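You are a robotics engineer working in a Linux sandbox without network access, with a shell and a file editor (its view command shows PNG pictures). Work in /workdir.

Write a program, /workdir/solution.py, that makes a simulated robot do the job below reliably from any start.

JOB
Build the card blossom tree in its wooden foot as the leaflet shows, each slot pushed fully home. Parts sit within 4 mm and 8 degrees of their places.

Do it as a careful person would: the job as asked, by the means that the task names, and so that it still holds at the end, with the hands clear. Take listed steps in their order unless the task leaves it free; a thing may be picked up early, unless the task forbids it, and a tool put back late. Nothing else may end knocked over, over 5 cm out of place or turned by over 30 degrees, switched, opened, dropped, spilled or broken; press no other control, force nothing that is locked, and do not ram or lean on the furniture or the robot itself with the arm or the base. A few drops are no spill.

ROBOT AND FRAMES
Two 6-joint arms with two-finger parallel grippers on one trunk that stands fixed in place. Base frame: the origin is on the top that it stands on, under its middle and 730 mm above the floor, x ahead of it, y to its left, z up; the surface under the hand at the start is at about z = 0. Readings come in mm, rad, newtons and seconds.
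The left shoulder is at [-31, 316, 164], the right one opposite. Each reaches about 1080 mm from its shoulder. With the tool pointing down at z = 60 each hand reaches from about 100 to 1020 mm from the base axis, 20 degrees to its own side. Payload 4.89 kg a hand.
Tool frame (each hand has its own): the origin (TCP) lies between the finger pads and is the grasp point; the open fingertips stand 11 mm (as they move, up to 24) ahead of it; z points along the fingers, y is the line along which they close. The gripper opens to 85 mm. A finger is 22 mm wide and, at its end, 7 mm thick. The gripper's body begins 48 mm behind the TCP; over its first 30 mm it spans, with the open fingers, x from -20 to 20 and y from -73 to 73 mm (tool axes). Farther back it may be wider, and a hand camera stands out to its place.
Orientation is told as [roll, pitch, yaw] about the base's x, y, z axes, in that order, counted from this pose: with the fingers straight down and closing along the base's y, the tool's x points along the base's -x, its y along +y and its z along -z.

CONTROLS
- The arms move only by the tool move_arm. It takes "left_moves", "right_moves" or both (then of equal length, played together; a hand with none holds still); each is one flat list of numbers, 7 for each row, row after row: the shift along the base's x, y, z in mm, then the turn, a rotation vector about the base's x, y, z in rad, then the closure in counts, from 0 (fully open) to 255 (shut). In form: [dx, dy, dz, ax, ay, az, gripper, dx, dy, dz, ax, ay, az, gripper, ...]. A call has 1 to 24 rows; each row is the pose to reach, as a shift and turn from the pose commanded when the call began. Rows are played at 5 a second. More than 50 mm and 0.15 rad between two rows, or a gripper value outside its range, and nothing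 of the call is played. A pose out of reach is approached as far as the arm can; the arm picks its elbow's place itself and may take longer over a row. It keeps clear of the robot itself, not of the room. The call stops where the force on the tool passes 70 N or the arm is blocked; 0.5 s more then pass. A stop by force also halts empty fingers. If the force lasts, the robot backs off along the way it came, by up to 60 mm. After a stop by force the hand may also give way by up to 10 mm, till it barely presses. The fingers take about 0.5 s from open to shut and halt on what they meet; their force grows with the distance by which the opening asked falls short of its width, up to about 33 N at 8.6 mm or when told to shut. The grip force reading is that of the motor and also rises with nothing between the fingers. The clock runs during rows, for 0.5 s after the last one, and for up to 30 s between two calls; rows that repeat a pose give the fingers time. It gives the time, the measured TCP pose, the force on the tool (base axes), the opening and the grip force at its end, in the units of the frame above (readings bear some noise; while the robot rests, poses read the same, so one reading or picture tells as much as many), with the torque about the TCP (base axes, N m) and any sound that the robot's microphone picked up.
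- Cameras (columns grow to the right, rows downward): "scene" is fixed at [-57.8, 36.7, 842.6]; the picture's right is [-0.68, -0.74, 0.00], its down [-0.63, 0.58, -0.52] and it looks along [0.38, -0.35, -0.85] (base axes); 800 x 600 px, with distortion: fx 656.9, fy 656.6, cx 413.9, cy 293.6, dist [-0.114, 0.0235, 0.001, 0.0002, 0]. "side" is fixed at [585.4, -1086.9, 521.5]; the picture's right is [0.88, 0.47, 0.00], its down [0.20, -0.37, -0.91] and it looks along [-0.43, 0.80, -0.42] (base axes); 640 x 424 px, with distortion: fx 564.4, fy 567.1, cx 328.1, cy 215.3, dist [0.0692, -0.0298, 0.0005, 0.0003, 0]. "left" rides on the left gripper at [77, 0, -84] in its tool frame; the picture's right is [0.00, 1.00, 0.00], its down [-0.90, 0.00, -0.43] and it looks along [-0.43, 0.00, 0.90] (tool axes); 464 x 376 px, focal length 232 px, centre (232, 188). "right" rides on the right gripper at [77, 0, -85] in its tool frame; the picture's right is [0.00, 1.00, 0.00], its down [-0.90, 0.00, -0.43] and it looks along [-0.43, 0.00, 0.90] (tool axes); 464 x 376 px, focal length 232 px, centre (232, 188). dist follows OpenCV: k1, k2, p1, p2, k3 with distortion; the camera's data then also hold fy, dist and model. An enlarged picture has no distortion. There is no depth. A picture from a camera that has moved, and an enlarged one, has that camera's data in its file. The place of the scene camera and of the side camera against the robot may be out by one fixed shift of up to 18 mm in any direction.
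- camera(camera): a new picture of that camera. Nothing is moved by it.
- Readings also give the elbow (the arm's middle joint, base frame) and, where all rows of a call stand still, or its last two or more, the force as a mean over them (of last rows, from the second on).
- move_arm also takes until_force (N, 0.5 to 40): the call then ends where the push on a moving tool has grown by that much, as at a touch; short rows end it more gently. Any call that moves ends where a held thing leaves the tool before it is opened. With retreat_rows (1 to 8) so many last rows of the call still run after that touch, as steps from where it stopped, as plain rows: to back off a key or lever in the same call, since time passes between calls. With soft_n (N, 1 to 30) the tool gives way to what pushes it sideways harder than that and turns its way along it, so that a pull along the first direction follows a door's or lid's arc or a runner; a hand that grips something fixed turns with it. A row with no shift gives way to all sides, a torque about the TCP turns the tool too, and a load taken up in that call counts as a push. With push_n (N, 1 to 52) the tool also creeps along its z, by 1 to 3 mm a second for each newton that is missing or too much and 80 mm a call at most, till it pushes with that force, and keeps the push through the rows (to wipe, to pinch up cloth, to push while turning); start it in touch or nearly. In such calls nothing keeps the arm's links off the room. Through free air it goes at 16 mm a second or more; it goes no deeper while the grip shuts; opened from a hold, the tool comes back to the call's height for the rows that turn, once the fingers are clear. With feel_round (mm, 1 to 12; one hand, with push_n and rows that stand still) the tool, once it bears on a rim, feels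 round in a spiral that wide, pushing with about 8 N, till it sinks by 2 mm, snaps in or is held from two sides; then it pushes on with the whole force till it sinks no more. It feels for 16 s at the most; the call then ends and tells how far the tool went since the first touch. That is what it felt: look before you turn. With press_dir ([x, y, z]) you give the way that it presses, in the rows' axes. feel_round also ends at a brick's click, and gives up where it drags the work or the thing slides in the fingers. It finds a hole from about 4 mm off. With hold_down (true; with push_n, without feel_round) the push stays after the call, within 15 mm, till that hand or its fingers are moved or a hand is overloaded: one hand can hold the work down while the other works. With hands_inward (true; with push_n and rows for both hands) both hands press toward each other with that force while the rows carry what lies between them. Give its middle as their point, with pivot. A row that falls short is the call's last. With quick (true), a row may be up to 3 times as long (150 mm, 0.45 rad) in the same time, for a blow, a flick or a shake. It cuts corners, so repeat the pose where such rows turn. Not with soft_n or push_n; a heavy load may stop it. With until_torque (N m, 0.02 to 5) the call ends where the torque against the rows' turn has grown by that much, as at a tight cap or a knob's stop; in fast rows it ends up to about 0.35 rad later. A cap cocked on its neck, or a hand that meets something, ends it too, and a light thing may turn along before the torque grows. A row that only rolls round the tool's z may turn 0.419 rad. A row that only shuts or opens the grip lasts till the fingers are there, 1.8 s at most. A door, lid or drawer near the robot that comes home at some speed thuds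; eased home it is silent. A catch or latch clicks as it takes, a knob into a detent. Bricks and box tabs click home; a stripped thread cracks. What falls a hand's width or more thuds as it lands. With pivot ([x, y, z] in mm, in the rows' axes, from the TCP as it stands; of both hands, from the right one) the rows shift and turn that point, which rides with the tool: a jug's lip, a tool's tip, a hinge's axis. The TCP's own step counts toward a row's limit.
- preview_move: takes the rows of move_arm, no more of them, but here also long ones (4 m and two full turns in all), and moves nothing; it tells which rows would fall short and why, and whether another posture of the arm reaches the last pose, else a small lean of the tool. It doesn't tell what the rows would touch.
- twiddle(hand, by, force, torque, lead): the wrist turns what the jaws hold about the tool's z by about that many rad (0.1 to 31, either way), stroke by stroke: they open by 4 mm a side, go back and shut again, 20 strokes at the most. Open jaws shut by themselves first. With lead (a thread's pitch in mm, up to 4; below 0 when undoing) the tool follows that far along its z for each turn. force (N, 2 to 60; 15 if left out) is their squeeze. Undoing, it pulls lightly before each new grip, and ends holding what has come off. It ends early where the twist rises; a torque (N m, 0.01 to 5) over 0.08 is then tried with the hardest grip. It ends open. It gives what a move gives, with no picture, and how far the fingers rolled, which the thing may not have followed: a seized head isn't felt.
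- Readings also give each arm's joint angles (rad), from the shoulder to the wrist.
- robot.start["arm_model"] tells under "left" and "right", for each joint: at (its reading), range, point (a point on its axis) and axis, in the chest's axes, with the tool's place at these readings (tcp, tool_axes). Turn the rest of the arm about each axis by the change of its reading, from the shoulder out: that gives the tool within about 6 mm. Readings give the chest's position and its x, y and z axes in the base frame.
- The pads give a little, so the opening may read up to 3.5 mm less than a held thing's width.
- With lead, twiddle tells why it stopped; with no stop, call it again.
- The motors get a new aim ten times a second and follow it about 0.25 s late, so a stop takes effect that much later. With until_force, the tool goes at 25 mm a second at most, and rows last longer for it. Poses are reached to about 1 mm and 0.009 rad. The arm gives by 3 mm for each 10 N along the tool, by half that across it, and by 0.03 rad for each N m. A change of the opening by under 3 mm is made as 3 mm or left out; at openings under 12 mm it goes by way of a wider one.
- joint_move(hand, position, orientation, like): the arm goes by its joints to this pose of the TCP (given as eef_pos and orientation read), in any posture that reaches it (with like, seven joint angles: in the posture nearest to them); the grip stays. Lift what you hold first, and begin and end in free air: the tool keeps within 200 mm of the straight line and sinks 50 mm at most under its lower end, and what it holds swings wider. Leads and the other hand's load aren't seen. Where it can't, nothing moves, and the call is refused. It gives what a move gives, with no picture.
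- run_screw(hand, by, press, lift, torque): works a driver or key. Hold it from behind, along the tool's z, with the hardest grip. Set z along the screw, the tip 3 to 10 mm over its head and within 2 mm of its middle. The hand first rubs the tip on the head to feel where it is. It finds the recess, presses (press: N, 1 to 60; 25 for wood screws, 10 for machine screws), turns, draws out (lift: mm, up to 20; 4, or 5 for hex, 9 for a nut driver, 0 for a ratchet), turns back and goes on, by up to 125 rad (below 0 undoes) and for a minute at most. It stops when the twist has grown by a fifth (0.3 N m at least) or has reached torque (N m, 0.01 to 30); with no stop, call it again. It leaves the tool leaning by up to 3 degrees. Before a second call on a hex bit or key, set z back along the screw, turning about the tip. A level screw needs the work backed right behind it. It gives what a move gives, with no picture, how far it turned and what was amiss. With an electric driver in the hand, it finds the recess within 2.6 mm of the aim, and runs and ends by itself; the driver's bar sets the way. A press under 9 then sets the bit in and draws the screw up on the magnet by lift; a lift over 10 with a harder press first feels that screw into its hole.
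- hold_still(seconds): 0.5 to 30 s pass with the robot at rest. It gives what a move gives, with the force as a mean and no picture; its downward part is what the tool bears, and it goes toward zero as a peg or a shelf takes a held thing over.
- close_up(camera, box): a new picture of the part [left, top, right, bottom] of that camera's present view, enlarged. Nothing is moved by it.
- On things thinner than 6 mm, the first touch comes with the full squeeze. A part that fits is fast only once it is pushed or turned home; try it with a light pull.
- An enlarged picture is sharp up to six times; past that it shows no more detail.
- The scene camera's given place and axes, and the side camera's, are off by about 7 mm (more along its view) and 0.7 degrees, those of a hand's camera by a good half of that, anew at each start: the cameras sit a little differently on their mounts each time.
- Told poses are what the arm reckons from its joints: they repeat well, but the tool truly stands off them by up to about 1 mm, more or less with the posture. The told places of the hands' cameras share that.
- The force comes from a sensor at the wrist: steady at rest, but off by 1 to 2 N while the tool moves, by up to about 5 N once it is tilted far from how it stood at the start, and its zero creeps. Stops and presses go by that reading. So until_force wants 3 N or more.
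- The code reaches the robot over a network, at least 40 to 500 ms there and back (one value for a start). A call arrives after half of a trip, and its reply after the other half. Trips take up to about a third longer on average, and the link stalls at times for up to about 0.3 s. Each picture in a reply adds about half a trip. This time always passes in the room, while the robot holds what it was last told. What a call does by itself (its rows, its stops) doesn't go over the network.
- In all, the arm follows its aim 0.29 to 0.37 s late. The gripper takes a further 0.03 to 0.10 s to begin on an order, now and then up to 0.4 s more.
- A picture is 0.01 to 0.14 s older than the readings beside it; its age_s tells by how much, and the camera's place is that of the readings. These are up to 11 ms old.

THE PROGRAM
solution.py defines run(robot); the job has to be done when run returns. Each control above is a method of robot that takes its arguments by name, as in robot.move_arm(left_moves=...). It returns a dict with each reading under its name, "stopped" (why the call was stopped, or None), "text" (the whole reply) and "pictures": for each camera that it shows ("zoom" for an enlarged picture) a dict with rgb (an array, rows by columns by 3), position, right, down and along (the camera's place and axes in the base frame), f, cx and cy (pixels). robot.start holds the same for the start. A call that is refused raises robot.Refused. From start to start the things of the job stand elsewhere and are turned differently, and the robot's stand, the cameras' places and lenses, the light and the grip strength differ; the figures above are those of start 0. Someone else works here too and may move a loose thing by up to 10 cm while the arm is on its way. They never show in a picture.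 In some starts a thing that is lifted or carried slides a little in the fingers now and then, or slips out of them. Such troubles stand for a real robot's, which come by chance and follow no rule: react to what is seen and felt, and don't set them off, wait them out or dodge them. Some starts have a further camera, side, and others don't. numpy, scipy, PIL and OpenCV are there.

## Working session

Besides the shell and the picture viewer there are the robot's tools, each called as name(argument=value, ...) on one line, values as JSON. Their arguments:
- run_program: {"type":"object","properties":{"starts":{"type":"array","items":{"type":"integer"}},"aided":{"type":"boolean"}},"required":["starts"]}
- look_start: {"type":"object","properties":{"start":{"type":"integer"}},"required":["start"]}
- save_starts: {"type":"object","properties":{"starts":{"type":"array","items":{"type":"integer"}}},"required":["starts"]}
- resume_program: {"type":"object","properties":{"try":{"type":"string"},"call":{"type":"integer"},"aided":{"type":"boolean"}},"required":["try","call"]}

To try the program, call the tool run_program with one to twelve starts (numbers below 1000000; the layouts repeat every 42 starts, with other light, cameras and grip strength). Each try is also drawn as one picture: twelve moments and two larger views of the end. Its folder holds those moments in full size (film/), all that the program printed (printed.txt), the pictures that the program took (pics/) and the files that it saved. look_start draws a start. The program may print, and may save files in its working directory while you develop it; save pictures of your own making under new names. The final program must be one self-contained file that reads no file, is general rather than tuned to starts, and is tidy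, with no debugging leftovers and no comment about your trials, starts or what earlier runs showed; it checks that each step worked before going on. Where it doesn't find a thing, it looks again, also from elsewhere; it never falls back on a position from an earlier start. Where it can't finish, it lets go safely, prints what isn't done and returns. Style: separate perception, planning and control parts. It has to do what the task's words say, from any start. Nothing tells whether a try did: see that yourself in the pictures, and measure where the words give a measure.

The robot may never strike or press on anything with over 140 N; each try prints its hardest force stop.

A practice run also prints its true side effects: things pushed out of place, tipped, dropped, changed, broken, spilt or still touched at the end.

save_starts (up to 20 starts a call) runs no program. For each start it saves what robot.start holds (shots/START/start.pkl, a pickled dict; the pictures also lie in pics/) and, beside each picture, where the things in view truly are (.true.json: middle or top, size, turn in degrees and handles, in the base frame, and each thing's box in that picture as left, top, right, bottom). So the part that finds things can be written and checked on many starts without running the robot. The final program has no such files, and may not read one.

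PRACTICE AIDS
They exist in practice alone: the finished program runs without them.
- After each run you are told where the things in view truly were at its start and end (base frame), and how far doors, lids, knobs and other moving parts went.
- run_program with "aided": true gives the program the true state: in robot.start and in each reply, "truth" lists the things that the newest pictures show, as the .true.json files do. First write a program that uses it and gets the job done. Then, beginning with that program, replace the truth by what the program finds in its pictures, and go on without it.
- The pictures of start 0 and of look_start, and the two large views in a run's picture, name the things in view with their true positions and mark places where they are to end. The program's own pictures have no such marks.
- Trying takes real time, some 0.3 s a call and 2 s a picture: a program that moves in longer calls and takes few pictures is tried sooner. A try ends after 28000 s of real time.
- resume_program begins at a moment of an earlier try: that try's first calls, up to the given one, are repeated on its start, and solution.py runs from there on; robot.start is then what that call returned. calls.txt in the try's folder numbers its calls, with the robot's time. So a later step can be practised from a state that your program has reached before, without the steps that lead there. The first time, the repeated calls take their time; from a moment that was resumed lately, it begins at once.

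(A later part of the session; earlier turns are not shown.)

```bash
cd /workdir && cat dev/src/65_job_plan.py
```

```text
# ======================================================================================
# Planning: which hand takes which part, and how
# ======================================================================================

WORK_OPENING = 17.0
GOOD_ROOM = np.array([22.0, 6.5, 8.0])
TIGHT_ROOM = (4.0, 0.5, 0.5)
TOUCHING_ROOM = (0.0, -5.0, -30.0)
HOVER_ROOM = 18.0
LONGEST_DRAG = 42.0
WIDEST_TWIST = 0.35
DRAG_COST = 8.0
FAIR_COST = 20.0
WAITING_COST = 4.0


@dataclass(frozen=True, eq=False)
class Grasp:
    """The tool's pose in the frame of a part, and how awkward that is."""
    tool: np.ndarray
    cost: float


@dataclass(frozen=True)
class Pick:
    """Takes a part out of its seat; rise is the height over the seat at which the hand hovers."""
    hand: str
    part: str
    grasp: Grasp
    rise: float


@dataclass(frozen=True)
class Place:
    """Puts the part in a hand into a seat, which is a pose in the frame of what it is to rest on."""
    hand: str
    part: str
    on: str
    seat: np.ndarray
    rise: float


@dataclass(frozen=True)
class Drag(Pick):
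    """Draws a thing over the table to a goal, by a part that sits in it."""
    goal: np.ndarray


@dataclass(frozen=True)
class Press(Pick):
    """Grips a part that sits badly and pushes it home."""


def grasps_round(spots, steepest):
    """Grasps that lean in a part's plane. A spot is (x, z, how far the fingertips pass it, cost)."""
    grasps = []
    for x, z, depth, cost in spots:
        for lean, roll in itertools.product(range(-steepest, steepest + 1, 15), (0, np.pi)):
            frame = pose((x, 0, z), (0, np.radians(lean), 0)) @ TOOL_DOWN
            grasps.append(Grasp(frame @ pose((0, 0, depth - FINGERTIP), (0, 0, roll)), cost + (lean / 20) ** 2))
    return sorted(grasps, key=lambda grasp: grasp.cost)


BRANCH_SPOTS = [(55, 153, 12, 6), (-55, 153, 12, 6), (105, 113, 12, 14), (-105, 113, 12, 14)]
GRASPS = {"short": grasps_round([(0, 110, 19, 0), (0, 118, 12, 1.5)] + BRANCH_SPOTS, 60),
          "tall": grasps_round([(0, 185, 19, 0), (0, 193, 12, 1.5)] + BRANCH_SPOTS, 60),
          "disc": grasps_round([(0, 0, -5, 0)], 60)}


def cost_of(option):
    return option[0]


def passage(scenes, hand, joints, reached, touching=()):
    """Gaps (3, n) in all these scenes along a line of joint angles, as far as the arm can follow it."""
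    smooth = np.r_[True, np.abs(np.diff(joints, axis=0)).max(1) < 0.3]
    joints = joints[np.logical_and.accumulate(reached & smooth)]
    gaps = np.full((3, len(joints)), FAR)
    for scene in scenes:
        if len(joints):
            gaps = np.minimum(gaps, scene.clearances(hand, joints, touching, alone=True))
        roomy = np.logical_and.accumulate((gaps.T >= scene.least_room).all(1))
        joints, gaps = joints[roomy], gaps[:, roomy]
    return gaps


def tightness(gaps):
    return 6 * (np.maximum(1 - gaps.min(1) / GOOD_ROOM, 0) ** 2).sum()


def blindness(scene, tool, root):
    """The cost of a pose from which the fingers hide much of a thing."""
    thing = scene.things[root]
    points, gripper = apply(thing.pose, thing.shape.edges.points), placed_spheres(tool[None], hand_spheres(10.0))[0]
    seen = in_view(tool, points) & ~spheres_hide(gripper, (tool @ CAMERA_MOUNT)[:3, 3], points)
    return 60 * max(0.55 - seen.mean(), 0)


def crosses_short_card(thing):
    return thing.kind == "tall" and thing.on == "foot"


def freeing_rise(thing):
    """The lift that takes a seated part well clear of its seat."""
    return 150.0 if crosses_short_card(thing) else 45.0


@functools.lru_cache(maxsize=None)
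def plausible_grasps(scene, hand, name):
    """The grasps with which a hand can stand at a seated part, and can see the seat from above."""
    thing = scene.things[name]
    grasps = GRASPS[thing.kind]
    tools = thing.pose @ np.array([grasp.tool for grasp in grasps])
    joints, good = postures(scene, hand, tools)
    good &= in_view(tools, thing.pose[:3, 3] - freeing_rise(thing) * UP)
    if good.any():
        gaps = scene.with_arm(hand, opening=WORK_OPENING).clearances(hand, joints[good], alone=True)
        good[good] = (np.transpose(gaps) >= scene.least_room).all(1)
    return set(itertools.compress(grasps, good))


@functools.lru_cache(maxsize=None)
def access(scene, hand, name, grasp):
    """Cost of taking a seated part out, or of putting it in, and the height to hover over its seat."""
    thing = scene.things[name]
    first = round(freeing_rise(thing) / 15)
    rises = 15.0 * np.arange(first + 7)
    tools = shifted(thing.pose @ grasp.tool, np.outer(rises, UP))
    scenes = scene.with_arm(hand, opening=WORK_OPENING), scene.taken(hand, name, inverse(grasp.tool))
    supports = (thing.on, "short") if crosses_short_card(thing) else (thing.on,)
    gaps = passage(scenes, hand, *postures(scene, hand, tools), supports)
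    if gaps.shape[1] <= first:
        return np.inf, None
    room = np.minimum(gaps[1:, first:].min(0), HOVER_ROOM)
    hover = first + np.argmax(room > room.max() - 2)
    unseen = blindness(scene, tools[hover], thing.on) if thing.kind in CARDS else 0.0
    return tightness(gaps[:, :hover + 1]) + unseen, rises[hover]


def best_transfer(source, target, hand, name, limit=np.inf):
    """Cost and grasp for taking a part from its seat in one scene to its seat in another."""
    best = None
    if source.arms[hand].part or source.things[name].on in HANDS:
        return np.inf, None
    for grasp in GRASPS[source.things[name].kind]:
        if grasp.cost >= limit:
            break
        if not all(grasp in plausible_grasps(scene, hand, name) for scene in (source, target)):
            continue
        cost = grasp.cost + access(source, hand, name, grasp)[0]
        if cost < limit:
            cost += access(target, hand, name, grasp)[0]
        if cost < limit:
            limit, best = cost, grasp
    return (limit if best else np.inf), best


def carry(source, target, hand, name, limit=np.inf):
    """Cost and steps for one part, from where it is in one scene to its seat in another."""
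    if source.arms[hand].part == name:
        cost, grasp, steps = None, Grasp(inverse(source.arms[hand].hold), 0.0), []
    else:
        cost, grasp = best_transfer(source, target, hand, name, limit)
        if grasp is None:
            return np.inf, []
        steps = [Pick(hand, name, grasp, access(source, hand, name, grasp)[1])]
    placing, rise = access(target, hand, name, grasp)
    return (cost if steps else placing), steps + [Place(hand, name, target.things[name].on, target.things[name].seat, rise)]


def cheapest_carry(source, targets, hands, name, limit=np.inf):
    best = (np.inf, [])
    for hand, target in itertools.product(hands, targets):
        option = carry(source, target, hand, name, min(limit, best[0]))
        if option[0] < best[0]:
            best = option
    return best


def quarter_in_foot(scene, card):
    return round(wrap(yaw_of(scene.things[card].pose) - yaw_of(scene.things["foot"].pose)) / (np.pi / 2))


def dragged(scene, name, goal):
    return scene if goal is None else scene.moved(name, goal)


def after(scene, steps):
    """The scene once these steps are done."""
    for step in steps:
        if isinstance(step, Place):
            scene = scene.seated(step.part, step.on, step.seat)
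        elif isinstance(step, Drag):
            scene = scene.moved(scene.root(step.part), step.goal)
    return scene


def plan_drag(scene, name, goal, hands=HANDS):
    """Cost and steps for drawing a thing on the table to a goal, if it has one."""
    if goal is None:
        return 0.0, []
    way = goal[:3, 3] - scene.things[name].pose[:3, 3]
    parts = [part for part, thing in scene.things.items() if thing.on == name]
    if not parts:
        return np.inf, []
    handle = "tall" if "tall" in parts else max(parts, key=lambda part: scene.things[part].pose[:3, 3] @ way)
    moved = scene.moved(name, goal)
    cost, grasp, hand = min((best_transfer(scene, moved, hand, handle, 12.0) + (hand,) for hand in hands), key=cost_of)
    if grasp is None:
        return np.inf, []
    return DRAG_COST + cost / 2, [Drag(hand, handle, grasp, access(scene, hand, handle, grasp)[1], goal)]


def plan_cards(scene, quarter, goal, limit):
    """Cost and steps for the cards that are not in the foot yet, and for drawing the foot to its goal.

    quarter tells the short card's slot.
    """
    if scene.things["tall"].on == "foot":
        return plan_drag(scene, "foot", goal)
    started = scene.things["short"].on == "foot"
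    halves = [scene] if started else [scene.seated("short", "foot", foot_seat(quarter + turn)) for turn in (0, 2)]
    half = dragged(halves[0], "foot", goal)
    trees = [half.seated("tall", "foot", foot_seat(quarter + turn)) for turn in (1, 3)]

    def short_card(source, targets, hands, room):
        cost, steps = (0.0, []) if started else cheapest_carry(source, targets, hands, "short", room)
        more, drag = plan_drag(after(source, steps), "foot", goal, hands) if cost < room else (0.0, [])
        return cost + more, steps + drag

    cost, tall = cheapest_carry(half, trees, HANDS, "tall", limit)
    more, short = short_card(scene, halves, HANDS, limit - cost)
    best = (cost + more, short + tall)
    if started or held_parts(scene):
        return best
    # The short card in the foot can bar the way back to the stand: then both are taken out first.
    no_short, no_tall = scene.without("short"), scene.without("tall")
    halves = [half.without("tall") for half in halves]
    for hand, tall_first in itertools.product(HANDS, (False, True)):
        room = min(limit, best[0]) - WAITING_COST
        cost, tall = cheapest_carry(scene if tall_first else no_short, trees, [hand], "tall", room)
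        more, short = short_card(no_tall if tall_first else scene, halves, [OTHER[hand]], room - cost)
        if cost + more < room:
            picks = tall[:1] + short[:1] if tall_first else short[:1] + tall[:1]
            best = (cost + more + WAITING_COST, picks + short[1:] + tall[1:])
    return best


def open_tips(scene):
    """The tips without a disc, in the leaflet's order."""
    return [tip for tip in TIPS
            if not any(thing.on == tip.card and gap(thing.seat, tip.seat())[0] < 1 for thing in scene.things.values())]


def plan_disc(scene, tip):
    """Cost and steps for one tip, if a disc is left for it. Each hand favours the discs on its own side."""
    discs = [name for name, thing in scene.things.items() if thing.colour == tip.colour and thing.on not in CARDS]
    best = (np.inf if discs else 0.0, [])
    discs = [name for name in discs if name in held_parts(scene)] or discs
    for hand, handicap in zip(HANDS, (0.0, 1.5)):
        for name in sorted(discs, key=lambda name: scene.things[name].pose[1, 3] * MIRROR[hand][1]):
            targets = [scene.seated(name, tip.card, tip.seat() @ level_pose(0, 0, turn)) for turn in (0, np.pi)]
            cost, steps = cheapest_carry(scene, targets, [hand], name, best[0] - handicap - 0.5)
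            if cost + handicap < best[0]:
                best = (cost + handicap, steps)
    return best


def plan_discs(scene, limit=np.inf):
    """Cost and steps for the open tips. A tip that the others bar is served first among its colour."""
    tips = open_tips(scene)
    for _ in range(4):
        cost, steps = 0.0, []
        for tip in tips:
            more, disc_steps = plan_disc(after(scene, steps), tip)
            cost, steps = cost + more, steps + disc_steps
            if cost >= limit:
                break
        else:
            return cost, steps
        first = [other.colour for other in tips].index(tip.colour)
        if np.isfinite(cost) or tips[first] == tip:
            break
        tips.insert(first, tips.pop(tips.index(tip)))
    return np.inf, []


def free_goals(scene, name, distances, directions, twists=(0,)):
    """Poses close to its home to which a thing can be drawn over the table without meeting another."""
    group = scene.group(name)
    outline, _ = sample_outline(SHAPES[name].footprint[:, :2], 12.0)
    spheres = [np.c_[outline, np.tile((20.0, 2.0), (len(outline), 1))]]
    spheres += [placed_spheres((inverse(scene.things[name].pose) @ scene.things[part].pose)[None],
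                               scene.things[part].shape.spheres())[0] for part in group if part != name]
    robot = np.concatenate([MAST_SPHERES] + [pedestal_spheres(hand) for hand in HANDS])
    for distance, direction, twist in itertools.product(distances, directions, twists):
        goal = scene.things[name].seat @ level_pose(distance * np.cos(direction), distance * np.sin(direction), twist)
        passed = placed_spheres(np.array([blend(scene.things[name].pose, goal, 0.5), goal]), np.concatenate(spheres))
        if min(scene.thing_gaps(passed, group).min(), sphere_gaps(passed, robot).min()) > 6:
            yield goal


def free_rack(scene, rack):
    """Steps after which each disc of a rack can be taken."""
    def open_to_a_hand(then):
        return all(any(np.isfinite(best_transfer(then, then, hand, disc)[0]) for hand in HANDS)
                   for disc in then.group(rack) if disc != rack)

    if not held_parts(scene) and not open_to_a_hand(scene):
        for goal in free_goals(scene, rack, [LONGEST_DRAG], (np.pi / 2, -np.pi / 2)):
            cost, steps = plan_drag(scene, rack, goal)
            if np.isfinite(cost) and open_to_a_hand(after(scene, steps)):
                return steps
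    return []


def with_cards_in(scene, quarter):
    """The scene as it will be once both cards are in the foot."""
    for turn, card in enumerate(CARDS):
        if scene.things[card].on != "foot":
            scene = scene.seated(card, "foot", foot_seat(quarter + turn))
    return scene


def roomy_foot_goals(scene, quarter):
    """Some goals for the foot, the first of which leave the hands most ways to reach the tree's tips."""
    def ways(goal):
        tree = with_cards_in(scene.moved("foot", goal), quarter)
        tips = [tip for tip in open_tips(tree) if tip.colour == "pink"] or open_tips(tree)
        trials = [tree.with_thing("trial", Thing("disc", np.eye(4))).seated("trial", tip.card, tip.seat()) for tip in tips]
        return min((sum(len(plausible_grasps(trial, hand, "trial")) for hand in HANDS) for trial in trials), default=1)

    def distance_from_arm(goal):
        return np.linalg.norm(goal[:3, 3] - ARM_BASE)

    goals = free_goals(scene, "foot", (LONGEST_DRAG / 2, LONGEST_DRAG), np.arange(16) * np.pi / 8,
                       (0, WIDEST_TWIST, -WIDEST_TWIST))
    rated = [(ways(goal), goal) for goal in sorted(goals, key=distance_from_arm, reverse=True)[:36]]
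    return [goal for count, goal in sorted(rated, key=cost_of, reverse=True) if count][:12]


def plan_trunk(scene):
    """The steps that put the cards in, with the foot where its tips can be reached; or None."""
    quarters = [quarter_in_foot(scene, "short")] if scene.things["short"].on == "foot" else [0, 1]
    best_cost, best_steps, trees = 1000.0, None, []

    def foot_goals():
        yield None
        for number, goal in enumerate(roomy_foot_goals(scene, quarters[0]) if best_cost > FAIR_COST else ()):
            if best_cost > FAIR_COST + 2 * (number + 1):
                yield goal

    for goal in foot_goals():
        for quarter in quarters:
            disc_cost = plan_discs(with_cards_in(dragged(scene, "foot", goal), quarter), best_cost)[0]
            if disc_cost < best_cost:
                trees.append((disc_cost, quarter, goal))
                cost, steps = plan_cards(scene, quarter, goal, best_cost - disc_cost)
                if disc_cost + cost < best_cost:
                    best_cost, best_steps = disc_cost + cost, steps
    if best_cost < FAIR_COST + 2 * DRAG_COST:
        return best_steps
    for stand_goal in free_goals(scene, "stand", [LONGEST_DRAG], np.arange(8) * np.pi / 4):
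        drag_cost, drag = plan_drag(scene, "stand", stand_goal)
        for disc_cost, quarter, goal in sorted(trees, key=cost_of)[:6]:
            spent = drag_cost + disc_cost
            if spent < best_cost:
                cost, steps = plan_cards(after(scene, drag), quarter, goal, best_cost - spent)
                if spent + cost < best_cost:
                    best_cost, best_steps = spent + cost, drag + steps
    return best_steps


def plan_job(scene):
    """The steps that finish the tree, or None. Things that stand too tight are drawn aside a little."""
    for cached in (access, plausible_grasps, lowest_heading):
        cached.cache_clear()
    if any(card not in scene.things for card in CARDS):
        return None
    steps = []
    for rack in RACKS:
        steps += free_rack(after(scene, steps), rack)
    trunk = plan_trunk(after(scene, steps))
    if trunk is None:
        return None
    cost, discs = plan_discs(after(scene, steps + trunk))
    return steps + trunk + discs if np.isfinite(cost) else None


def plan_put_back(scene, hand, origin):
    """The step that returns the part in a hand to the seat that it came from, if there is a way."""
    name = scene.arms[hand].part
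    seats = [origin.seat @ level_pose(0, 0, turn) for turn in (0, np.pi)]
    return cheapest_carry(scene, [scene.seated(name, origin.on, seat) for seat in seats], [hand], name)[1]


def plan_press(scene, name):
    """The step that pushes a part home, if there is a way."""
    return [Press(pick.hand, name, pick.grasp, pick.rise) for pick in cheapest_carry(scene, [scene], HANDS, name)[1][:1]]


def mating_pose(scene, step):
    """Where to set a part down. The tall card meets both the foot and the short card, which has some play in it."""
    seat = scene.things[step.on].pose @ step.seat
    if (step.part, step.on) != ("tall", "foot"):
        return seat
    crossing = (0, 0, CROSSING_HEIGHT)
    return shifted(seat, (apply(scene.things["short"].pose, crossing) - apply(seat, crossing)) * (0.5, 0.5, 0))


def free_spots(scene, hand):
    """Tool poses that hold a hand's part just over a free spot of the table, the roomiest first."""
    arm = scene.arms[hand]
    height = 30 - scene.things[arm.part].shape.outline[:, 1].min()
    places = itertools.product(range(100, 550, 75), range(-650, 100, 75), np.arange(6) * np.pi / 3)
    tools = roomy_poses(scene, hand, [level_pose(*place, height) @ inverse(arm.hold) for place in places])
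    centres = np.array([thing.pose[:2, 3] for thing in scene.things.values() if thing.on is None])
    return sorted(tools, key=lambda tool: -np.linalg.norm(centres - (tool @ arm.hold)[:2, 3], axis=1).min())


def lookout(scene, hand, hover):
    """The highest pose straight over a hovering hand's that leaves it as much room."""
    tools = shifted(hover, np.outer(np.arange(0, 121, 20), UP))
    gaps = passage([replace(scene, least_room=TOUCHING_ROOM)], hand, *inverse_kinematics(hand, tools))
    enough = (gaps >= np.minimum(gaps[:, :1], HOVER_ROOM) - 1).all(0)
    return tools[np.flatnonzero(enough).max(initial=0)]
```

```bash
cd /workdir && cat dev/src/50_edges.py dev/src/55_sight.py
```

```text
# ======================================================================================
# Perception: matching the edges of known shapes to pictures
# ======================================================================================

COLOUR_AXES = np.array([[1 / 3, 1 / 3, 1 / 3], [1.0, -1.0, 0.0], [0.4, 0.4, -0.8]], np.float32).T
DIRECTIONS = 8
FIRM = 1e-4
CAMERA_SLACK = np.array([0.4, 0.4, 0.4, 0.0015, 0.0015, 0.0015])
MOUNT_ERROR = np.array([4.0, 4.0, 4.0, 0.008, 0.008, 0.008])
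ON_TABLE = np.array([30.0, 30.0, FIRM, FIRM, FIRM, 0.3])
CARD_PLAY = np.array([0.5, 0.3, 0.1, 0.015, 0.002, 0.007])
DISC_PLAY = np.array([0.5, 0.5, 0.2, 0.02, 0.005, 0.01])
EDGE_NOISE = 1.2
SEARCH_STEP = np.array([12.0, 12.0, 0.13])


class Picture:
    """A picture from a hand's camera, with the robot as it stood then."""

    def __init__(self, data, hand, scene):
        self.hand = hand
        self.told = np.eye(4)
        self.told[:3] = np.c_[data["right"], data["down"], data["along"], data["position"]]
        self.focal, self.centre = data["f"], np.array([data["cx"], data["cy"]]) - 0.5
        self.colours = cv2.GaussianBlur(np.log(data["rgb"].astype(np.float32) + 12) @ COLOUR_AXES, (0, 0), 0.7)
        self.size = np.array(self.colours.shape[1::-1])
        self.slopes = [cv2.Sobel(self.colours, -1, *order, scale=1 / 8) for order in ((1, 0), (0, 1))]
        self.grain = np.median(np.linalg.norm(np.dstack(self.slopes), axis=-1))
        self.robot = np.concatenate([MAST_SPHERES] + [scene.arm_spheres(arm, shell_only=True) for arm in HANDS])

    def project(self, camera, points, tangents):
        """Pixels of edge points, the edges' directions there in pixels per mm, and the points' depths."""
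        local, along = apply(inverse(camera), points), tangents @ camera[:3, :3]
        depth = np.maximum(local[..., 2:], 1.0)
        flat = local[..., :2] / depth
        return flat * self.focal + self.centre, (along[..., :2] - flat * along[..., 2:]) * self.focal / depth, depth

    def contains(self, pixels, border=3):
        return ((pixels > border) & (pixels < self.size - 1 - border)).all(-1)

    def unhidden(self, camera, things, name, points):
        """Which points of a thing neither the robot nor any thing hides."""
        eye = camera[:3, 3]
        clear = self.contains(self.project(camera, points, points)[0]) & ~spheres_hide(self.robot, eye, points)
        for other, thing in things.items():
            into = inverse(thing.pose)
            margin = -0.7 if other in (name, things[name].on) else 0.3
            clear[clear] = ~thing.shape.hides(apply(into, eye), apply(into, points[clear]), margin)
        return clear

    def visible_edges(self, camera, things, name):
        """Which edge points of a thing should show."""
        thing = things[name]
        edges = thing.shape.edges
        facing = (edges.faces * unit(apply(inverse(thing.pose), camera[:3, 3]) - edges.points)[:, None]).sum(-1)
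        shown = (facing.max(1) > 0.04) & (edges.creases | (facing.min(1) <= 0.04))
        shown[shown] = self.unhidden(camera, things, name, apply(thing.pose, edges.points[shown]))
        return shown

    def edge_offsets(self, pixels, normals, spreads):
        """How far along its normal each expected edge is found, and how sure that is (0 to 1)."""
        reach = int(min(2.5 * spreads.max(), 30)) + 2
        steps = np.arange(-reach, reach + 1)
        tangents = normals @ np.array([[0, 1], [-1, 0]])
        lines = pixels[:, None] + steps[:, None] * normals[:, None]
        taps = [(lines + shift * tangents[:, None]).astype(np.float32) for shift in (-1.5, 0, 1.5)]
        slopes = np.stack([sum(cv2.remap(slope, tap, None, cv2.INTER_LINEAR) for tap in taps) / 3
                           for slope in self.slopes], axis=-1)
        across, along = (np.linalg.norm((slopes * way[:, None, None]).sum(-1), axis=-1) for way in (normals, tangents))
        before, middle, behind = across[:, :-2], across[:, 1:-1], across[:, 2:]
        peaks = (middle > before) & (middle >= behind) & (middle > 1.5 * along[:, 1:-1])
        offsets = steps[1:-1] + peaks * 0.5 * (behind - before) / np.maximum(2 * middle - before - behind, 1e-9)
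        strengths = peaks * middle ** 4 / (middle ** 4 + (2 * self.grain) ** 4)
        masses = strengths * np.exp(-0.5 * (offsets / spreads[:, None]) ** 2)
        total = masses.sum(1)
        return (masses * offsets).sum(1) / np.maximum(total, 1e-9), total / (total + 0.25)

    def directed_edges(self):
        """For each of several directions, a map of the edges that run that way."""
        x, y = self.slopes
        doubled = cv2.GaussianBlur(np.dstack([(y * y - x * x).sum(-1), -2 * (x * y).sum(-1)]), (0, 0), 1.0)
        power = np.linalg.norm(doubled, axis=-1)
        angles = 2 * np.pi * np.arange(DIRECTIONS) / DIRECTIONS
        aligned = np.maximum(unit(doubled) @ np.array([np.cos(angles), np.sin(angles)], np.float32), 0) ** 2
        return aligned * (power / (power + (3 * self.grain) ** 2))[..., None]

    def votes(self, camera, points, tangents, tolerance):
        """For each set of edge points (n, m, 3): how well edges agree within a tolerance in mm, and the share in view."""
        radius = round(tolerance * self.focal / max(abs(camera[2, 3]), 150))
        near = cv2.dilate(self.directed_edges, cv2.getStructuringElement(cv2.MORPH_ELLIPSE, (2 * radius + 1,) * 2))
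        near -= near.mean(-1, keepdims=True)
        pixels, runs, _ = self.project(camera, points, tangents)
        columns, rows = np.moveaxis(np.clip(pixels + 0.5, 0, self.size - 1).astype(int), -1, 0)
        directions = np.round(np.arctan2(runs[..., 1], runs[..., 0]) * DIRECTIONS / np.pi).astype(int) % DIRECTIONS
        inside = self.contains(pixels)
        return np.array([(near[rows, columns, directions] * inside).mean(-1), inside.mean(-1)])


def spheres_hide(spheres, eye, points):
    """Which points these spheres hide, apart from those around the eye itself."""
    spheres = spheres[np.linalg.norm(spheres[:, :3] - eye, axis=1) > spheres[:, 3] + 15]
    rays, centres = points - eye, spheres[:, :3] - eye
    lengths = np.linalg.norm(rays, axis=1, keepdims=True)
    ahead = rays / lengths @ centres.T
    nearest = np.clip(ahead, 0, lengths)
    return ((centres ** 2).sum(1) - 2 * nearest * ahead + nearest ** 2 < spheres[:, 3] ** 2).any(1)


def twist_of(frame):
    return np.r_[frame[:3, 3], Rotation.from_matrix(frame[:3, :3]).as_rotvec()]


def twist_rows(frame, points, pulls):
    """How edge offsets change as a frame shifts along its own axes and turns about them."""
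    pulls = pulls @ frame[:3, :3]
    return np.c_[pulls, np.cross(apply(inverse(frame), points), pulls)]


def play_of(thing):
    """How far a thing may stand off its due pose, along and about its own axes."""
    return ON_TABLE if thing.on is None else DISC_PLAY if thing.kind == "disc" else CARD_PLAY


class Fit:
    """Adjusts the poses of things, and the mount of the camera, until their edges lie on those in pictures.

    play tells for each thing to be adjusted how far it may stand off its due pose. Afterwards,
    support tells for each of them the share of its edges that were found, and shown how many
    edge points should have been visible.
    """

    def __init__(self, things, play, pictures, mount, mount_play=np.full(6, FIRM)):
        self.things, self.play, self.pictures = dict(things), play, pictures
        self.first_poses = {name: things[name].pose for name in play}
        self.first_mount = self.mount = mount
        self.mount_play = mount_play
        self.slack = [np.eye(4)] * len(pictures)
        self.support, self.shown = {}, {}

    def camera(self, index):
        return self.pictures[index].told @ self.mount @ self.slack[index]

    def run(self, spreads):
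        """Fits from coarse to fine; each spread tells in mm how far off an edge is expected."""
        for spread in spreads:
            shown = [{name: picture.visible_edges(self.camera(index), self.things, name) for name in self.play}
                     for index, picture in enumerate(self.pictures)]
            for _ in range(3):
                self.improve(shown, spread)
        return self

    def score(self, names):
        """The share of these things' edges that were found; it counts for less where few are in view."""
        return sum(self.support[name] * self.shown[name] for name in names) / (sum(map(self.shown.get, names)) + 20)

    def carriers(self, name):
        """A thing and those beneath it, as far as they are being adjusted."""
        return [name] + self.carriers(self.things[name].on) if name in self.play else []

    def deviations(self):
        """How far each thing, each picture's camera and the mount stand off their due poses, and how far they may."""
        offsets = []
        for name in self.play:
            thing = self.things[name]
            due = self.things[thing.on].pose @ thing.seat if thing.on in self.things else self.first_poses[name]
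            offsets.append(inverse(due) @ thing.pose)
        offsets += self.slack + [inverse(self.first_mount) @ self.mount]
        allowed = [*self.play.values()] + [CAMERA_SLACK] * len(self.slack) + [self.mount_play]
        return np.concatenate([twist_of(offset) for offset in offsets]), np.concatenate(allowed)

    def measure(self, index, shown, spread):
        """For the edge points in a picture: their things, their offsets, their weights and the rows of the fit."""
        picture, camera, names = self.pictures[index], self.camera(index), list(self.play)
        owners = np.repeat(np.arange(len(names)), [shown[name].sum() for name in names])
        things = [(self.things[name].pose, self.things[name].shape.edges, shown[name]) for name in names]
        points = np.concatenate([apply(frame, edges.points[chosen]) for frame, edges, chosen in things])
        tangents = np.concatenate([edges.tangents[chosen] @ frame[:3, :3].T for frame, edges, chosen in things])
        pixels, runs, depth = picture.project(camera, points, tangents)
        normals, scales = unit(runs[:, ::-1] * (1, -1)), picture.focal / depth
        offsets, sureness = picture.edge_offsets(pixels, normals, np.maximum(spread * scales[:, 0], 0.8))
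        pulls = scales * np.c_[normals, -(normals * (pixels - picture.centre)).sum(1) / picture.focal] @ camera[:3, :3].T
        rows = np.zeros((len(points), len(names) + len(self.pictures) + 1, 6))
        rows[:, -1] = rows[:, len(names) + index] = -twist_rows(camera, points, pulls)
        for number, name in enumerate(names):
            own = owners == number
            for carrier in self.carriers(name):
                rows[own, names.index(carrier)] = twist_rows(self.things[carrier].pose, points[own], pulls[own])
        return owners, offsets, sureness, np.minimum(np.linalg.norm(runs, axis=1), 1), rows.reshape(len(points), -1)

    def improve(self, shown, spread):
        """One step of weighted least squares."""
        deviations, allowed = self.deviations()
        matrix, vector = np.diag(allowed ** -2.0), -deviations / allowed ** 2
        found, expected = np.zeros((2, len(self.play)))
        for index, chosen in enumerate(shown):
            if any(mask.any() for mask in chosen.values()):
                owners, offsets, sureness, lengths, rows = self.measure(index, chosen, spread)
                weighted = rows.T * (sureness * lengths / EDGE_NOISE ** 2)
                matrix, vector = matrix + weighted @ rows, vector + weighted @ offsets
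                found += np.bincount(owners, sureness * lengths, len(found))
                expected += np.bincount(owners, lengths, len(found))
        self.support, self.shown = dict(zip(self.play, found / (expected + 1))), dict(zip(self.play, expected))
        twists = allowed * np.linalg.solve(matrix * np.outer(allowed, allowed), vector * allowed)
        changes = [pose(twist[:3], twist[3:]) for twist in twists.reshape(-1, 6)]
        for name, change in zip(self.play, changes):
            self.things = moved_things(self.things, name, self.things[name].pose @ change)
        self.slack = [slack @ change for slack, change in zip(self.slack, changes[len(self.play):])]
        self.mount = self.mount @ changes[-1]


def telling_edges(things, names):
    """Edge points of these things that show from above, and their directions, shuffled, in the first one's frame."""
    points, tangents = [], []
    for name in names:
        edges, frame = things[name].shape.edges, inverse(things[names[0]].pose) @ things[name].pose
        placed = apply(frame, edges.points)
        chosen = edges.creases & (placed[:, 2] > 2 * things[names[0]].shape.half[2] - 1)
        chosen |= (name == "leaflet") & (edges.faces[..., 0].min(1) < -0.5)
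        points.append(placed[chosen][::1 if name == names[0] else 3])
        tangents.append((edges.tangents[chosen] @ frame[:3, :3].T)[::1 if name == names[0] else 3])
    points, tangents = np.concatenate(points), np.concatenate(tangents)
    order = np.random.default_rng(0).permutation(len(points))
    return points[order], tangents[order]


def grid_of_places(low, high):
    """Places (x, y, yaw) between two bounds."""
    return np.stack(np.meshgrid(*map(np.arange, low, high, SEARCH_STEP)), axis=-1).reshape(-1, 3)


def likely_places(views, edges, places):
    """The three best places on and between those of a grid for a thing with these edges.

    A view is a picture and the pose of its camera.
    """
    step = SEARCH_STEP
    neighbours = np.array(list(itertools.product((-1, 0, 1), repeat=3)))
    for level in range(4):
        used = [column[:120 if level else 60] for column in edges]
        scores = np.concatenate([place_scores(views, used, batch, 0.6 * step[0] + 1.5)
                                 for batch in np.array_split(places, len(places) // 12000 + 1)])
        best = distinct(places[np.argsort(-scores)], 1.2 * step if level < 3 else (25, 25, 0.4), 300 >> level)
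        step = step / 2
        places = (best[:, None] + neighbours * step).reshape(-1, 3)
    return best[:3]


def place_scores(views, edges, places, tolerance):
    turns = np.swapaxes(Rotation.from_euler("z", places[:, 2:]).as_matrix(), 1, 2)
    points = edges[0] @ turns + (places * (1, 1, 0))[:, None]
    votes, in_view = sum(picture.votes(camera, points, edges[1] @ turns, tolerance) for picture, camera in views)
    return votes / (in_view + 0.7)


def distinct(places, spacing, count):
    """The first places of a list that do not lie within a spacing of an earlier one."""
    kept = []
    places = places[:40 * count]
    while len(places) and len(kept) < count:
        kept.append(places[0])
        places = places[(np.abs(places - places[0]) > spacing).any(1)]
    return np.array(kept)


# ======================================================================================
# Perception: finding the things
# ======================================================================================

TABLE_AREA = ((-20, -760), (520, 330))
LEAFLET_AREA = ((420, -520, -0.45), (680, 100, 0.45))
NEARBY = np.array([130.0, 130.0, 0.8])
FROM_AFAR, FROM_NEAR = (6, 4, 2.5, 1.5, 0.8, 0.4), (2.5, 1.5, 0.8, 0.4)
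SURE_SCORE, FOUND_SCORE, LEAST_SCORE = 0.5, 0.42, 0.3
UPPER_MIDDLE = np.array([77, 0, 387, 251])
IN_FINGERS = np.array([10.0, 0.3, 10.0, 0.003, 0.2, 0.003])
IN_SEAT = np.array([1.0, 1.0, 4.0, 0.04, 0.04, 0.02])
PLACE_TOLERANCE, TURN_TOLERANCE = 4.0, np.radians(8)
FACE_ON = pose(turn=(np.pi / 2, 0, 0))


def unpacked_kit():
    """All things with the parts that they hold at first, far off the table until they are found."""
    away = pose((-5000, 0, 0))
    things = {root: Thing(root, away) for root in ROOTS}
    for index, card in enumerate(CARDS):
        things[card] = Thing(card, away @ stand_seat(index), "stand", seat=stand_seat(index))
    for rack, count in RACKS.items():
        for index in range(count):
            seat = rack_seat(rack, index)
            things[f"disc {index + 1} of {rack}"] = Thing("disc", away @ seat, rack, seat=seat)
    return things


def vacant(things, root, places):
    """Those places at which no other thing stands."""
    centres = np.c_[places[:, :2], np.full(len(places), 15.0)]
    gaps = [SHAPES[other].distance(apply(inverse(things[other].pose), centres)) for other in ROOTS if other != root]
    return places[np.min(gaps, axis=0) > 25]


def tint(fit, name):
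    """How red and how yellow a card or disc looks in the pictures of a fit."""
    thing, samples = fit.things[name], [np.zeros((1, 3))]
    for index, picture in enumerate(fit.pictures):
        camera = fit.camera(index)
        facing = unit(apply(inverse(thing.pose), camera[:3, 3]))[1]
        points = apply(thing.pose, thing.shape.face() + (0, np.sign(facing) * CARD_THICKNESS / 2, 0))
        points = points[picture.unhidden(camera, fit.things, name, points) & (abs(facing) > 0.2)]
        columns, rows = np.round(picture.project(camera, points, points)[0]).astype(int).T
        samples.append(picture.colours[rows, columns])
    return np.median(np.concatenate(samples), axis=0)[1:]


def coloured(fit):
    """The things of a fit, with the discs sorted into the colours that the tips take."""
    tints = {name: tint(fit, name) for name, thing in fit.things.items() if thing.kind == "disc"}
    yellow = max(tints, key=lambda name: tints[name][1] - 0.4 * tints[name][0])
    order = sorted(set(tints) - {yellow}, key=lambda name: -tints[name][0]) + [yellow]
    return {**fit.things, **{name: replace(fit.things[name], colour=tip.colour) for name, tip in zip(order, TIPS)}}


class Sight:
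    """Takes pictures with the hands' cameras, and tells from them where things are."""

    def __init__(self, robot):
        self.robot = robot
        self.mounts = {hand: np.eye(4) for hand in HANDS}
        self.calibrated = set()

    def picture(self, scene, hand, box=None):
        if box is None:
            return Picture(self.robot.camera(camera=hand)["pictures"][hand], hand, scene)
        return Picture(self.robot.close_up(camera=hand, box=box.tolist())["pictures"]["zoom"], hand, scene)

    def picture_of(self, scene, hand, names):
        """A picture that is enlarged to these things."""
        points = np.concatenate([apply(scene.pose_of(name), scene.things[name].shape.edges.points) for name in names])
        local = apply(inverse(scene.tool(hand) @ CAMERA_MOUNT), points)
        shares = local[:, :2] / np.maximum(local[:, 2:], 30) * CAMERA_FOCAL / CAMERA_SIZE + 0.5
        low, high = np.clip(shares.min(0) - 0.04, 0, 1), np.clip(shares.max(0) + 0.04, 0, 1)
        half = max((high - low).max() / 2, 0.1)
        middle = np.clip((low + high) / 2, half, 1 - half)
        box = np.r_[(middle - half) * CAMERA_SIZE, (middle + half) * CAMERA_SIZE]
        return self.picture(scene, hand, box if half < 0.47 else None)

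    def fit(self, things, names, pictures, spreads):
        hand = pictures[0].hand
        play = {name: play_of(things[name]) for name in names}
        mount_play = np.full(6, FIRM) if hand in self.calibrated else MOUNT_ERROR
        return Fit(things, play, pictures, self.mounts[hand], mount_play).run(spreads)

    def search(self, scene, root, pictures, low, high):
        """The best fit of a thing and its parts between two bounds (x, y, yaw)."""
        things, group = scene.posed_things(), scene.group(root)
        views = [(picture, picture.told @ self.mounts[picture.hand]) for picture in pictures]
        places = likely_places(views, telling_edges(things, group), vacant(things, root, grid_of_places(low, high)))
        fits = [self.fit(moved_things(things, root, level_pose(*place)), group, pictures, FROM_AFAR[:-1])
                for place in places]
        return max(fits, key=lambda fit: fit.score(group))

    def find_anywhere(self, scene, root, pictures):
        """The scene with a thing found anywhere on the table, or None."""
        period = np.pi / 2 if root == "foot" else np.pi
        first_yaw = yaw_of(scene.things[root].pose) - period / 2
        bounds = LEAFLET_AREA if root == "leaflet" else np.c_[TABLE_AREA, (first_yaw, first_yaw + period)]
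        fit, group = self.search(scene, root, pictures, *bounds), scene.group(root)
        if fit.score(group) < FOUND_SCORE:
            return None
        green_is_short = root == "stand" and not scene.known and tint(fit, "tall")[0] > tint(fit, "short")[0]
        return scene.found_at(root, fit.things[root].pose @ level_pose(0, 0, np.pi * green_is_short))

    def calibrate(self, scene, hand, pictures):
        """Finds how a camera sits on its hand, and with that the exact places and the colours of the things."""
        fit = self.fit(scene.posed_things(), [name for name in scene.things if name != "leaflet"], pictures, FROM_AFAR)
        self.mounts[hand] = fit.mount
        self.calibrated.add(hand)
        plain = any(thing.kind == "disc" and thing.colour is None for thing in scene.things.values())
        return replace(scene, things=coloured(fit) if plain else fit.things)

    def glance(self, scene, hand):
        """The scene with those things found anew that a wide picture shows to have left their places."""
        pictures = [self.picture(scene, hand)]
        for root in ROOTS:
            group, frame = scene.group(root), scene.things[root].pose
            fit = self.fit(scene.posed_things(), group, pictures, FROM_NEAR[:-1])
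            if fit.shown[root] > 60 and fit.score(group) < SURE_SCORE:
                middle = np.r_[frame[:2, 3], yaw_of(frame)]
                other = self.search(scene, root, pictures, middle - NEARBY, middle + NEARBY)
                if other.score(group) > max(fit.score(group) + 0.1, FOUND_SCORE):
                    scene = scene.found_at(root, other.things[root].pose)
        return scene

    def look(self, scene, hand, root):
        """A fit of a thing and its parts to an enlarged picture.

        A card that is seen edge-on also matches one thickness aside, so other leans are tried as well.
        """
        group = scene.group(root)
        pictures = [self.picture_of(scene, hand, group)]
        best = self.fit(scene.posed_things(), group, pictures, FROM_NEAR)
        for card, lean in itertools.product([card for card in CARDS if card in group], (0.02, -0.02)):
            leaning = moved_things(best.things, card, best.things[card].pose @ pose(turn=(lean, 0, 0)))
            best = max(best, self.fit(leaning, group, pictures, FROM_NEAR[1:]), key=lambda fit: fit.score(group))
        return best

    def held_pose(self, scene, viewer, part, root):
        """The pose of a part that may have slid in the other hand's fingers, measured against a thing; or None."""
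        things, group = scene.posed_things(), scene.group(root)
        pictures = [self.picture_of(scene, viewer, group + [part]), self.picture_of(scene, viewer, [part])]
        steady = {name: 0.3 * play_of(things[name]) if name != root else np.full(6, FIRM) for name in group}
        mount = Fit(things, steady, pictures[:1], self.mounts[viewer], 0.4 * MOUNT_ERROR).run(FROM_NEAR).mount
        edges = things[part].shape.edges
        plane = things[part].pose @ pose(things[part].shape.centre) @ FACE_ON
        into = inverse(plane) @ things[part].pose
        order = np.random.default_rng(0).permutation(np.flatnonzero(edges.creases))
        outline = apply(into, edges.points[order]), edges.tangents[order] @ into[:3, :3].T
        views = [(pictures[0], inverse(plane) @ pictures[0].told @ mount)]
        places = likely_places(views, outline, grid_of_places((-36, -36, -0.52), (37, 37, 0.53)))
        fits = []
        for x, y, turn in [(0, 0, 0)] + [(x, y, turn + more) for x, y, turn in places for more in (0, -0.25, 0.25)]:
            slid = {**things, part: replace(things[part], pose=plane @ level_pose(x, y, turn) @ into)}
            fits.append(Fit(slid, {part: IN_FINGERS}, pictures, mount).run(FROM_NEAR))
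        best = max(fits, key=lambda fit: fit.score([part]))
        return best.things[part].pose if best.score([part]) > LEAST_SCORE else None

    def badly_seated(self, scene, pictures):
        """The parts of the tree that these pictures show off their seats, or not at all."""
        parts = [name for name in scene.group("foot") if name != "foot"]
        play = {"foot": ON_TABLE, **dict.fromkeys(parts, IN_SEAT)}
        fit = Fit(scene.posed_things(), play, pictures, self.mounts[pictures[0].hand]).run(FROM_AFAR[1:])

        def sits_well(name):
            thing = fit.things[name]
            distance, angle = gap(thing.pose, fit.things[thing.on].pose @ thing.seat)
            return fit.support[name] > LEAST_SCORE and distance < PLACE_TOLERANCE and angle < TURN_TOLERANCE

        return [name for name in parts if not sits_well(name)]
```

```bash
cd /workdir && ls; ls dev; ls runs 2>/dev/null | tail -5; cat dev/mock.py; cat dev/x_log.py
```

```text
dev
pics
runs
shots
solution.py
start0
summ.py
summ2.py
build.sh
common.py
ed.py
feas.py
lib0.py
mock.py
mont.py
moves.py
outline.py
py
src
stub_aided.py
t_cal.py
t_cover.py
t_find.py
t_head.py
t_hover.py
t_kin.py
t_leaf.py
t_look.py
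t_map.py
t_mask.py
t_plan.py
t_shape.py
t_survey.py
t_views.py
t_why.py
topview.py
util.py
v2.py
vis.py
x_log.py
x_prev.py
x_prev_an.py
x_prev_an2.py
x_prev_an3.py
x_prev_an4.py
x_prev_an5.py
x_prev_an6.py
x_prev_chk.py
x_probe.py
x_probe2.py
x_settle.py
027_start124
027_start86
027_start92
028_start119
029_start119
"""Kinematic stand-in for the robot with perfect sight: checks routes, row limits and clearances."""
from common import *
import numpy as np, types
class Refused(Exception): pass
class Mock:
    Refused=Refused
    def __init__(m,S,s,change=None):
        m.S=S; m.sc,m.d=true_scene(S,s); m.T={h:m.sc.tool(h) for h in S.HANDS}; m.w={h:85. for h in S.HANDS}; m.clock=0; m.calls=0; m.pics=0; m.job=None; m.worst=np.full(3,99.); m.where=['']*3
        if change: m.sc=change(m.sc)
        m.start=m.read()
    def read(m,stopped=None):
        S=m.S; r={'stopped':stopped,'clock':m.clock,'text':''}
        for h in S.HANDS:
            r[h+'_eef_pos']=m.T[h][:3,3].tolist(); r[h+'_orientation']=S.Rotation.from_matrix((m.T[h]@S.TOOL_DOWN)[:3,:3]).as_euler('xyz').tolist(); r[h+'_width']=m.w[h]; r[h+'_contact_force']=[0,0,0]
        return r
    def hold_still(m,seconds): m.clock+=seconds+.5; m.calls+=1; return m.read()
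    def move_arm(m,left_moves=None,right_moves=None,until_force=None):
        S=m.S; h='left' if left_moves else 'right'; rows=np.reshape(left_moves or right_moves,(-1,7)); m.calls+=1
        d=np.diff(np.r_[np.zeros((1,7)),rows],axis=0)
        if len(rows)>24 or np.linalg.norm(d[:,:3],axis=1).max()>50 or np.linalg.norm(d[:,3:6],axis=1).max()>0.15: raise Refused(f'row limit {np.linalg.norm(d[:,:3],axis=1).max()} {np.linalg.norm(d[:,3:6],axis=1).max()}')
        T0=m.T[h]; Ts=[]
        for r in rows:
            T=S.pose(T0[:3,3]+r[:3],r[3:6]); T[:3,:3]=T[:3,:3]@T0[:3,:3]; Ts.append(T)
        q,ok=S.inverse_kinematics(h,Ts)
        by=[f.f_code.co_name for f,_ in __import__('traceback').walk_stack(None)][:6]
        if not ok.all() and m.calls>4: print('   ill-posed rows',h,q[~ok][0].round(2),by)
        if 'go' in by:
            sc=m.job.scene
            if not sc.known: sc=S.replace(m.sc,arms=sc.arms)
            g=np.array(sc.clearances(h,q)).min(1)
            for i in range(3):
                if g[i]<m.worst[i]: m.worst[i]=g[i]; m.where[i]=h[0]+str(m.calls)
        m.T[h]=Ts[-1]; m.w[h]=max(85*(1-rows[-1,6]/255),2.5); m.clock+=len(rows)*0.2+0.7
        return m.read()
def perfect(S,m):
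    class Sight:
        def __init__(s,r): s.calibrated=set()
        def picture(s,*a): m.pics+=1
        picture_of=picture
        def find_anywhere(s,scene,root,p): return scene.found_at(root,m.sc.things[root].pose) if not scene.known else scene
        def calibrate(s,scene,hand,p):
            s.calibrated.add(hand); print('calib',hand[0],len(p)); T=dict(scene.things)
            for r in S.RACKS:
                for i in range(S.RACKS[r]): n=f'disc {i+1} of {r}'; T[n]=S.replace(T[n],colour=m.sc.things[f'{r}.{i}'].colour)
            return S.replace(scene,things=T)
        def glance(s,scene,hand): m.pics+=1; return scene
        def look(s,scene,hand,root): m.pics+=1; return types.SimpleNamespace(score=lambda g:0.7,things=scene.things,support=dict.fromkeys(scene.things,0.7))
        def held_pose(s,scene,v,part,root): return scene.pose_of(part)
        def badly_seated(s,scene,p): print('calib i',len(p)); return []
    S.Sight=Sight
    if not hasattr(S,'_init'): S._init=S.Job.__init__
    def init(self,r): S._init(self,r); m.job=self
    S.Job.__init__=init
def go(S,s,change=None,tag=''):
    import io,contextlib,traceback
    m=Mock(S,s,change); perfect(S,m); t=time.time(); o=io.StringIO()
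    with contextlib.redirect_stdout(o):
        try: S.run(m)
        except Exception as e: print('EXC',traceback.format_exc()[-500:])
    L=o.getvalue().strip().split('\n')
    print(s,tag,'calls',m.calls,'clock',round(m.clock),'real',round(time.time()-t),m.worst.round(),*[l[6:].replace(' ','') for l in L if l.startswith('calib')],[l[-110:] for l in L if not l.startswith('calib') and 'is built' not in l][:4] or '',flush=True)
if __name__=='__main__':
    S=load_src()
    for s in map(int,sys.argv[1:]): go(S,s)


# ---------------- development logging ----------------
import pickle, time, sys, traceback
LOG=[]; MOVES=[]; SUM=[]; JOB=[]
def callers(n=6):
    f=sys._getframe(2); names=[]
    while f and len(names)<n:
        if not f.f_code.co_name.startswith(('<','x_')): names.append(f.f_code.co_name)
        f=f.f_back
    return names
def dump_scene(scene):
    return dict(things={n:(t.kind,t.pose,t.on,t.colour,t.seat) for n,t in scene.things.items()},arms={h:(a.joints,a.opening,a.part,a.hold) for h,a in scene.arms.items()})
class Spy:
    def __init__(s,robot): s.r=robot; s.start=robot.start; s.Refused=robot.Refused; s.last=robot.start; s.n=0
    def __getattr__(s,k):
        def x_call(**kw):
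            s.n+=1; s.last=r=getattr(s.r,k)(**kw)
            if k in('move_arm','hold_still'):
                MOVES.append(dict(n=s.n,kind=k,kw={a:(np.round(b[-7:],2).tolist(),len(b)//7) if a.endswith('moves') else b for a,b in kw.items()},by=callers(),
                    r={a:b for a,b in r.items() if a not in('pictures','text')},text=[l for l in r.get('text','').split('\n') if not l.startswith(('left','right','chest','clock'))]))
            return r
        return x_call
_picture=Sight.picture
def x_picture(self,scene,hand,box=None):
    p=_picture(self,scene,hand,box)
    LOG.append(dict(n=self.robot.n,hand=hand,by=callers(),truth=self.robot.last.get('truth'),mount=self.mounts[hand],**dump_scene(scene))); return p
Sight.picture=x_picture
_look=Sight.look
def x_look(self,scene,hand,root):
    f=_look(self,scene,hand,root); LOG[-1].update(root=root,score=f.score(scene.group(root)),support=f.support,shown=f.shown,fit={n:f.things[n].pose for n in f.play}); return f
Sight.look=x_look
_held=Sight.held_pose
def x_held(self,scene,viewer,part,root):
    p=_held(self,scene,viewer,part,root); print('  held',part,None if p is None else (twist_of(inverse(scene.pose_of(part))@p)*[1,1,1,57,57,57]).round(1)); return p
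Sight.held_pose=x_held
_push=Arms.push_down
def x_push(self,hand,home,force):
    n=self.robot.n; _push(self,hand,home,force); SUM.append(f"{hand[0]}{self.height(hand)-home:.1f}"+'*'*((self.robot.n-n-2)//2))
Arms.push_down=x_push
_bad=Sight.badly_seated
def x_bad(self,scene,pictures):
    r=_bad(self,scene,pictures); SUM.append(f'[{len(pictures)} views {r}]'); return r
Sight.badly_seated=x_bad
_perform=Job.perform
def x_perform(self,step):
    try: _perform(self,step)
    except Trouble: print(f"  at call {self.arms.robot.n} {type(step).__name__} {step.hand} {step.part}"); raise
    if isinstance(step,Drag): SUM.append('drag:'+self.table.root(step.part))
    if isinstance(step,Place) and SUM[-1][0]!='[': SUM[-1]+=f"/{LOG[-1].get('support',{}).get(step.part,9):.1f}"
Job.perform=x_perform
_init=Job.__init__
def x_init(self,robot): _init(self,robot); JOB.append(self)
Job.__init__=x_init
_run=run
def run(robot):
    t=time.time(); spy=Spy(robot)
    try: _run(spy)
    except Exception: print(traceback.format_exc()[-900:])
    finally:
        pickle.dump(LOG,open('log.pkl','wb')); pickle.dump(MOVES,open('moves.pkl','wb'))
        print(*SUM); print('min score',round(min([e['score'] for e in LOG if 'score' in e] or [0]),2),'calls',spy.n,'real',round(time.time()-t),'clock',JOB[0].arms.reading['clock'])
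```

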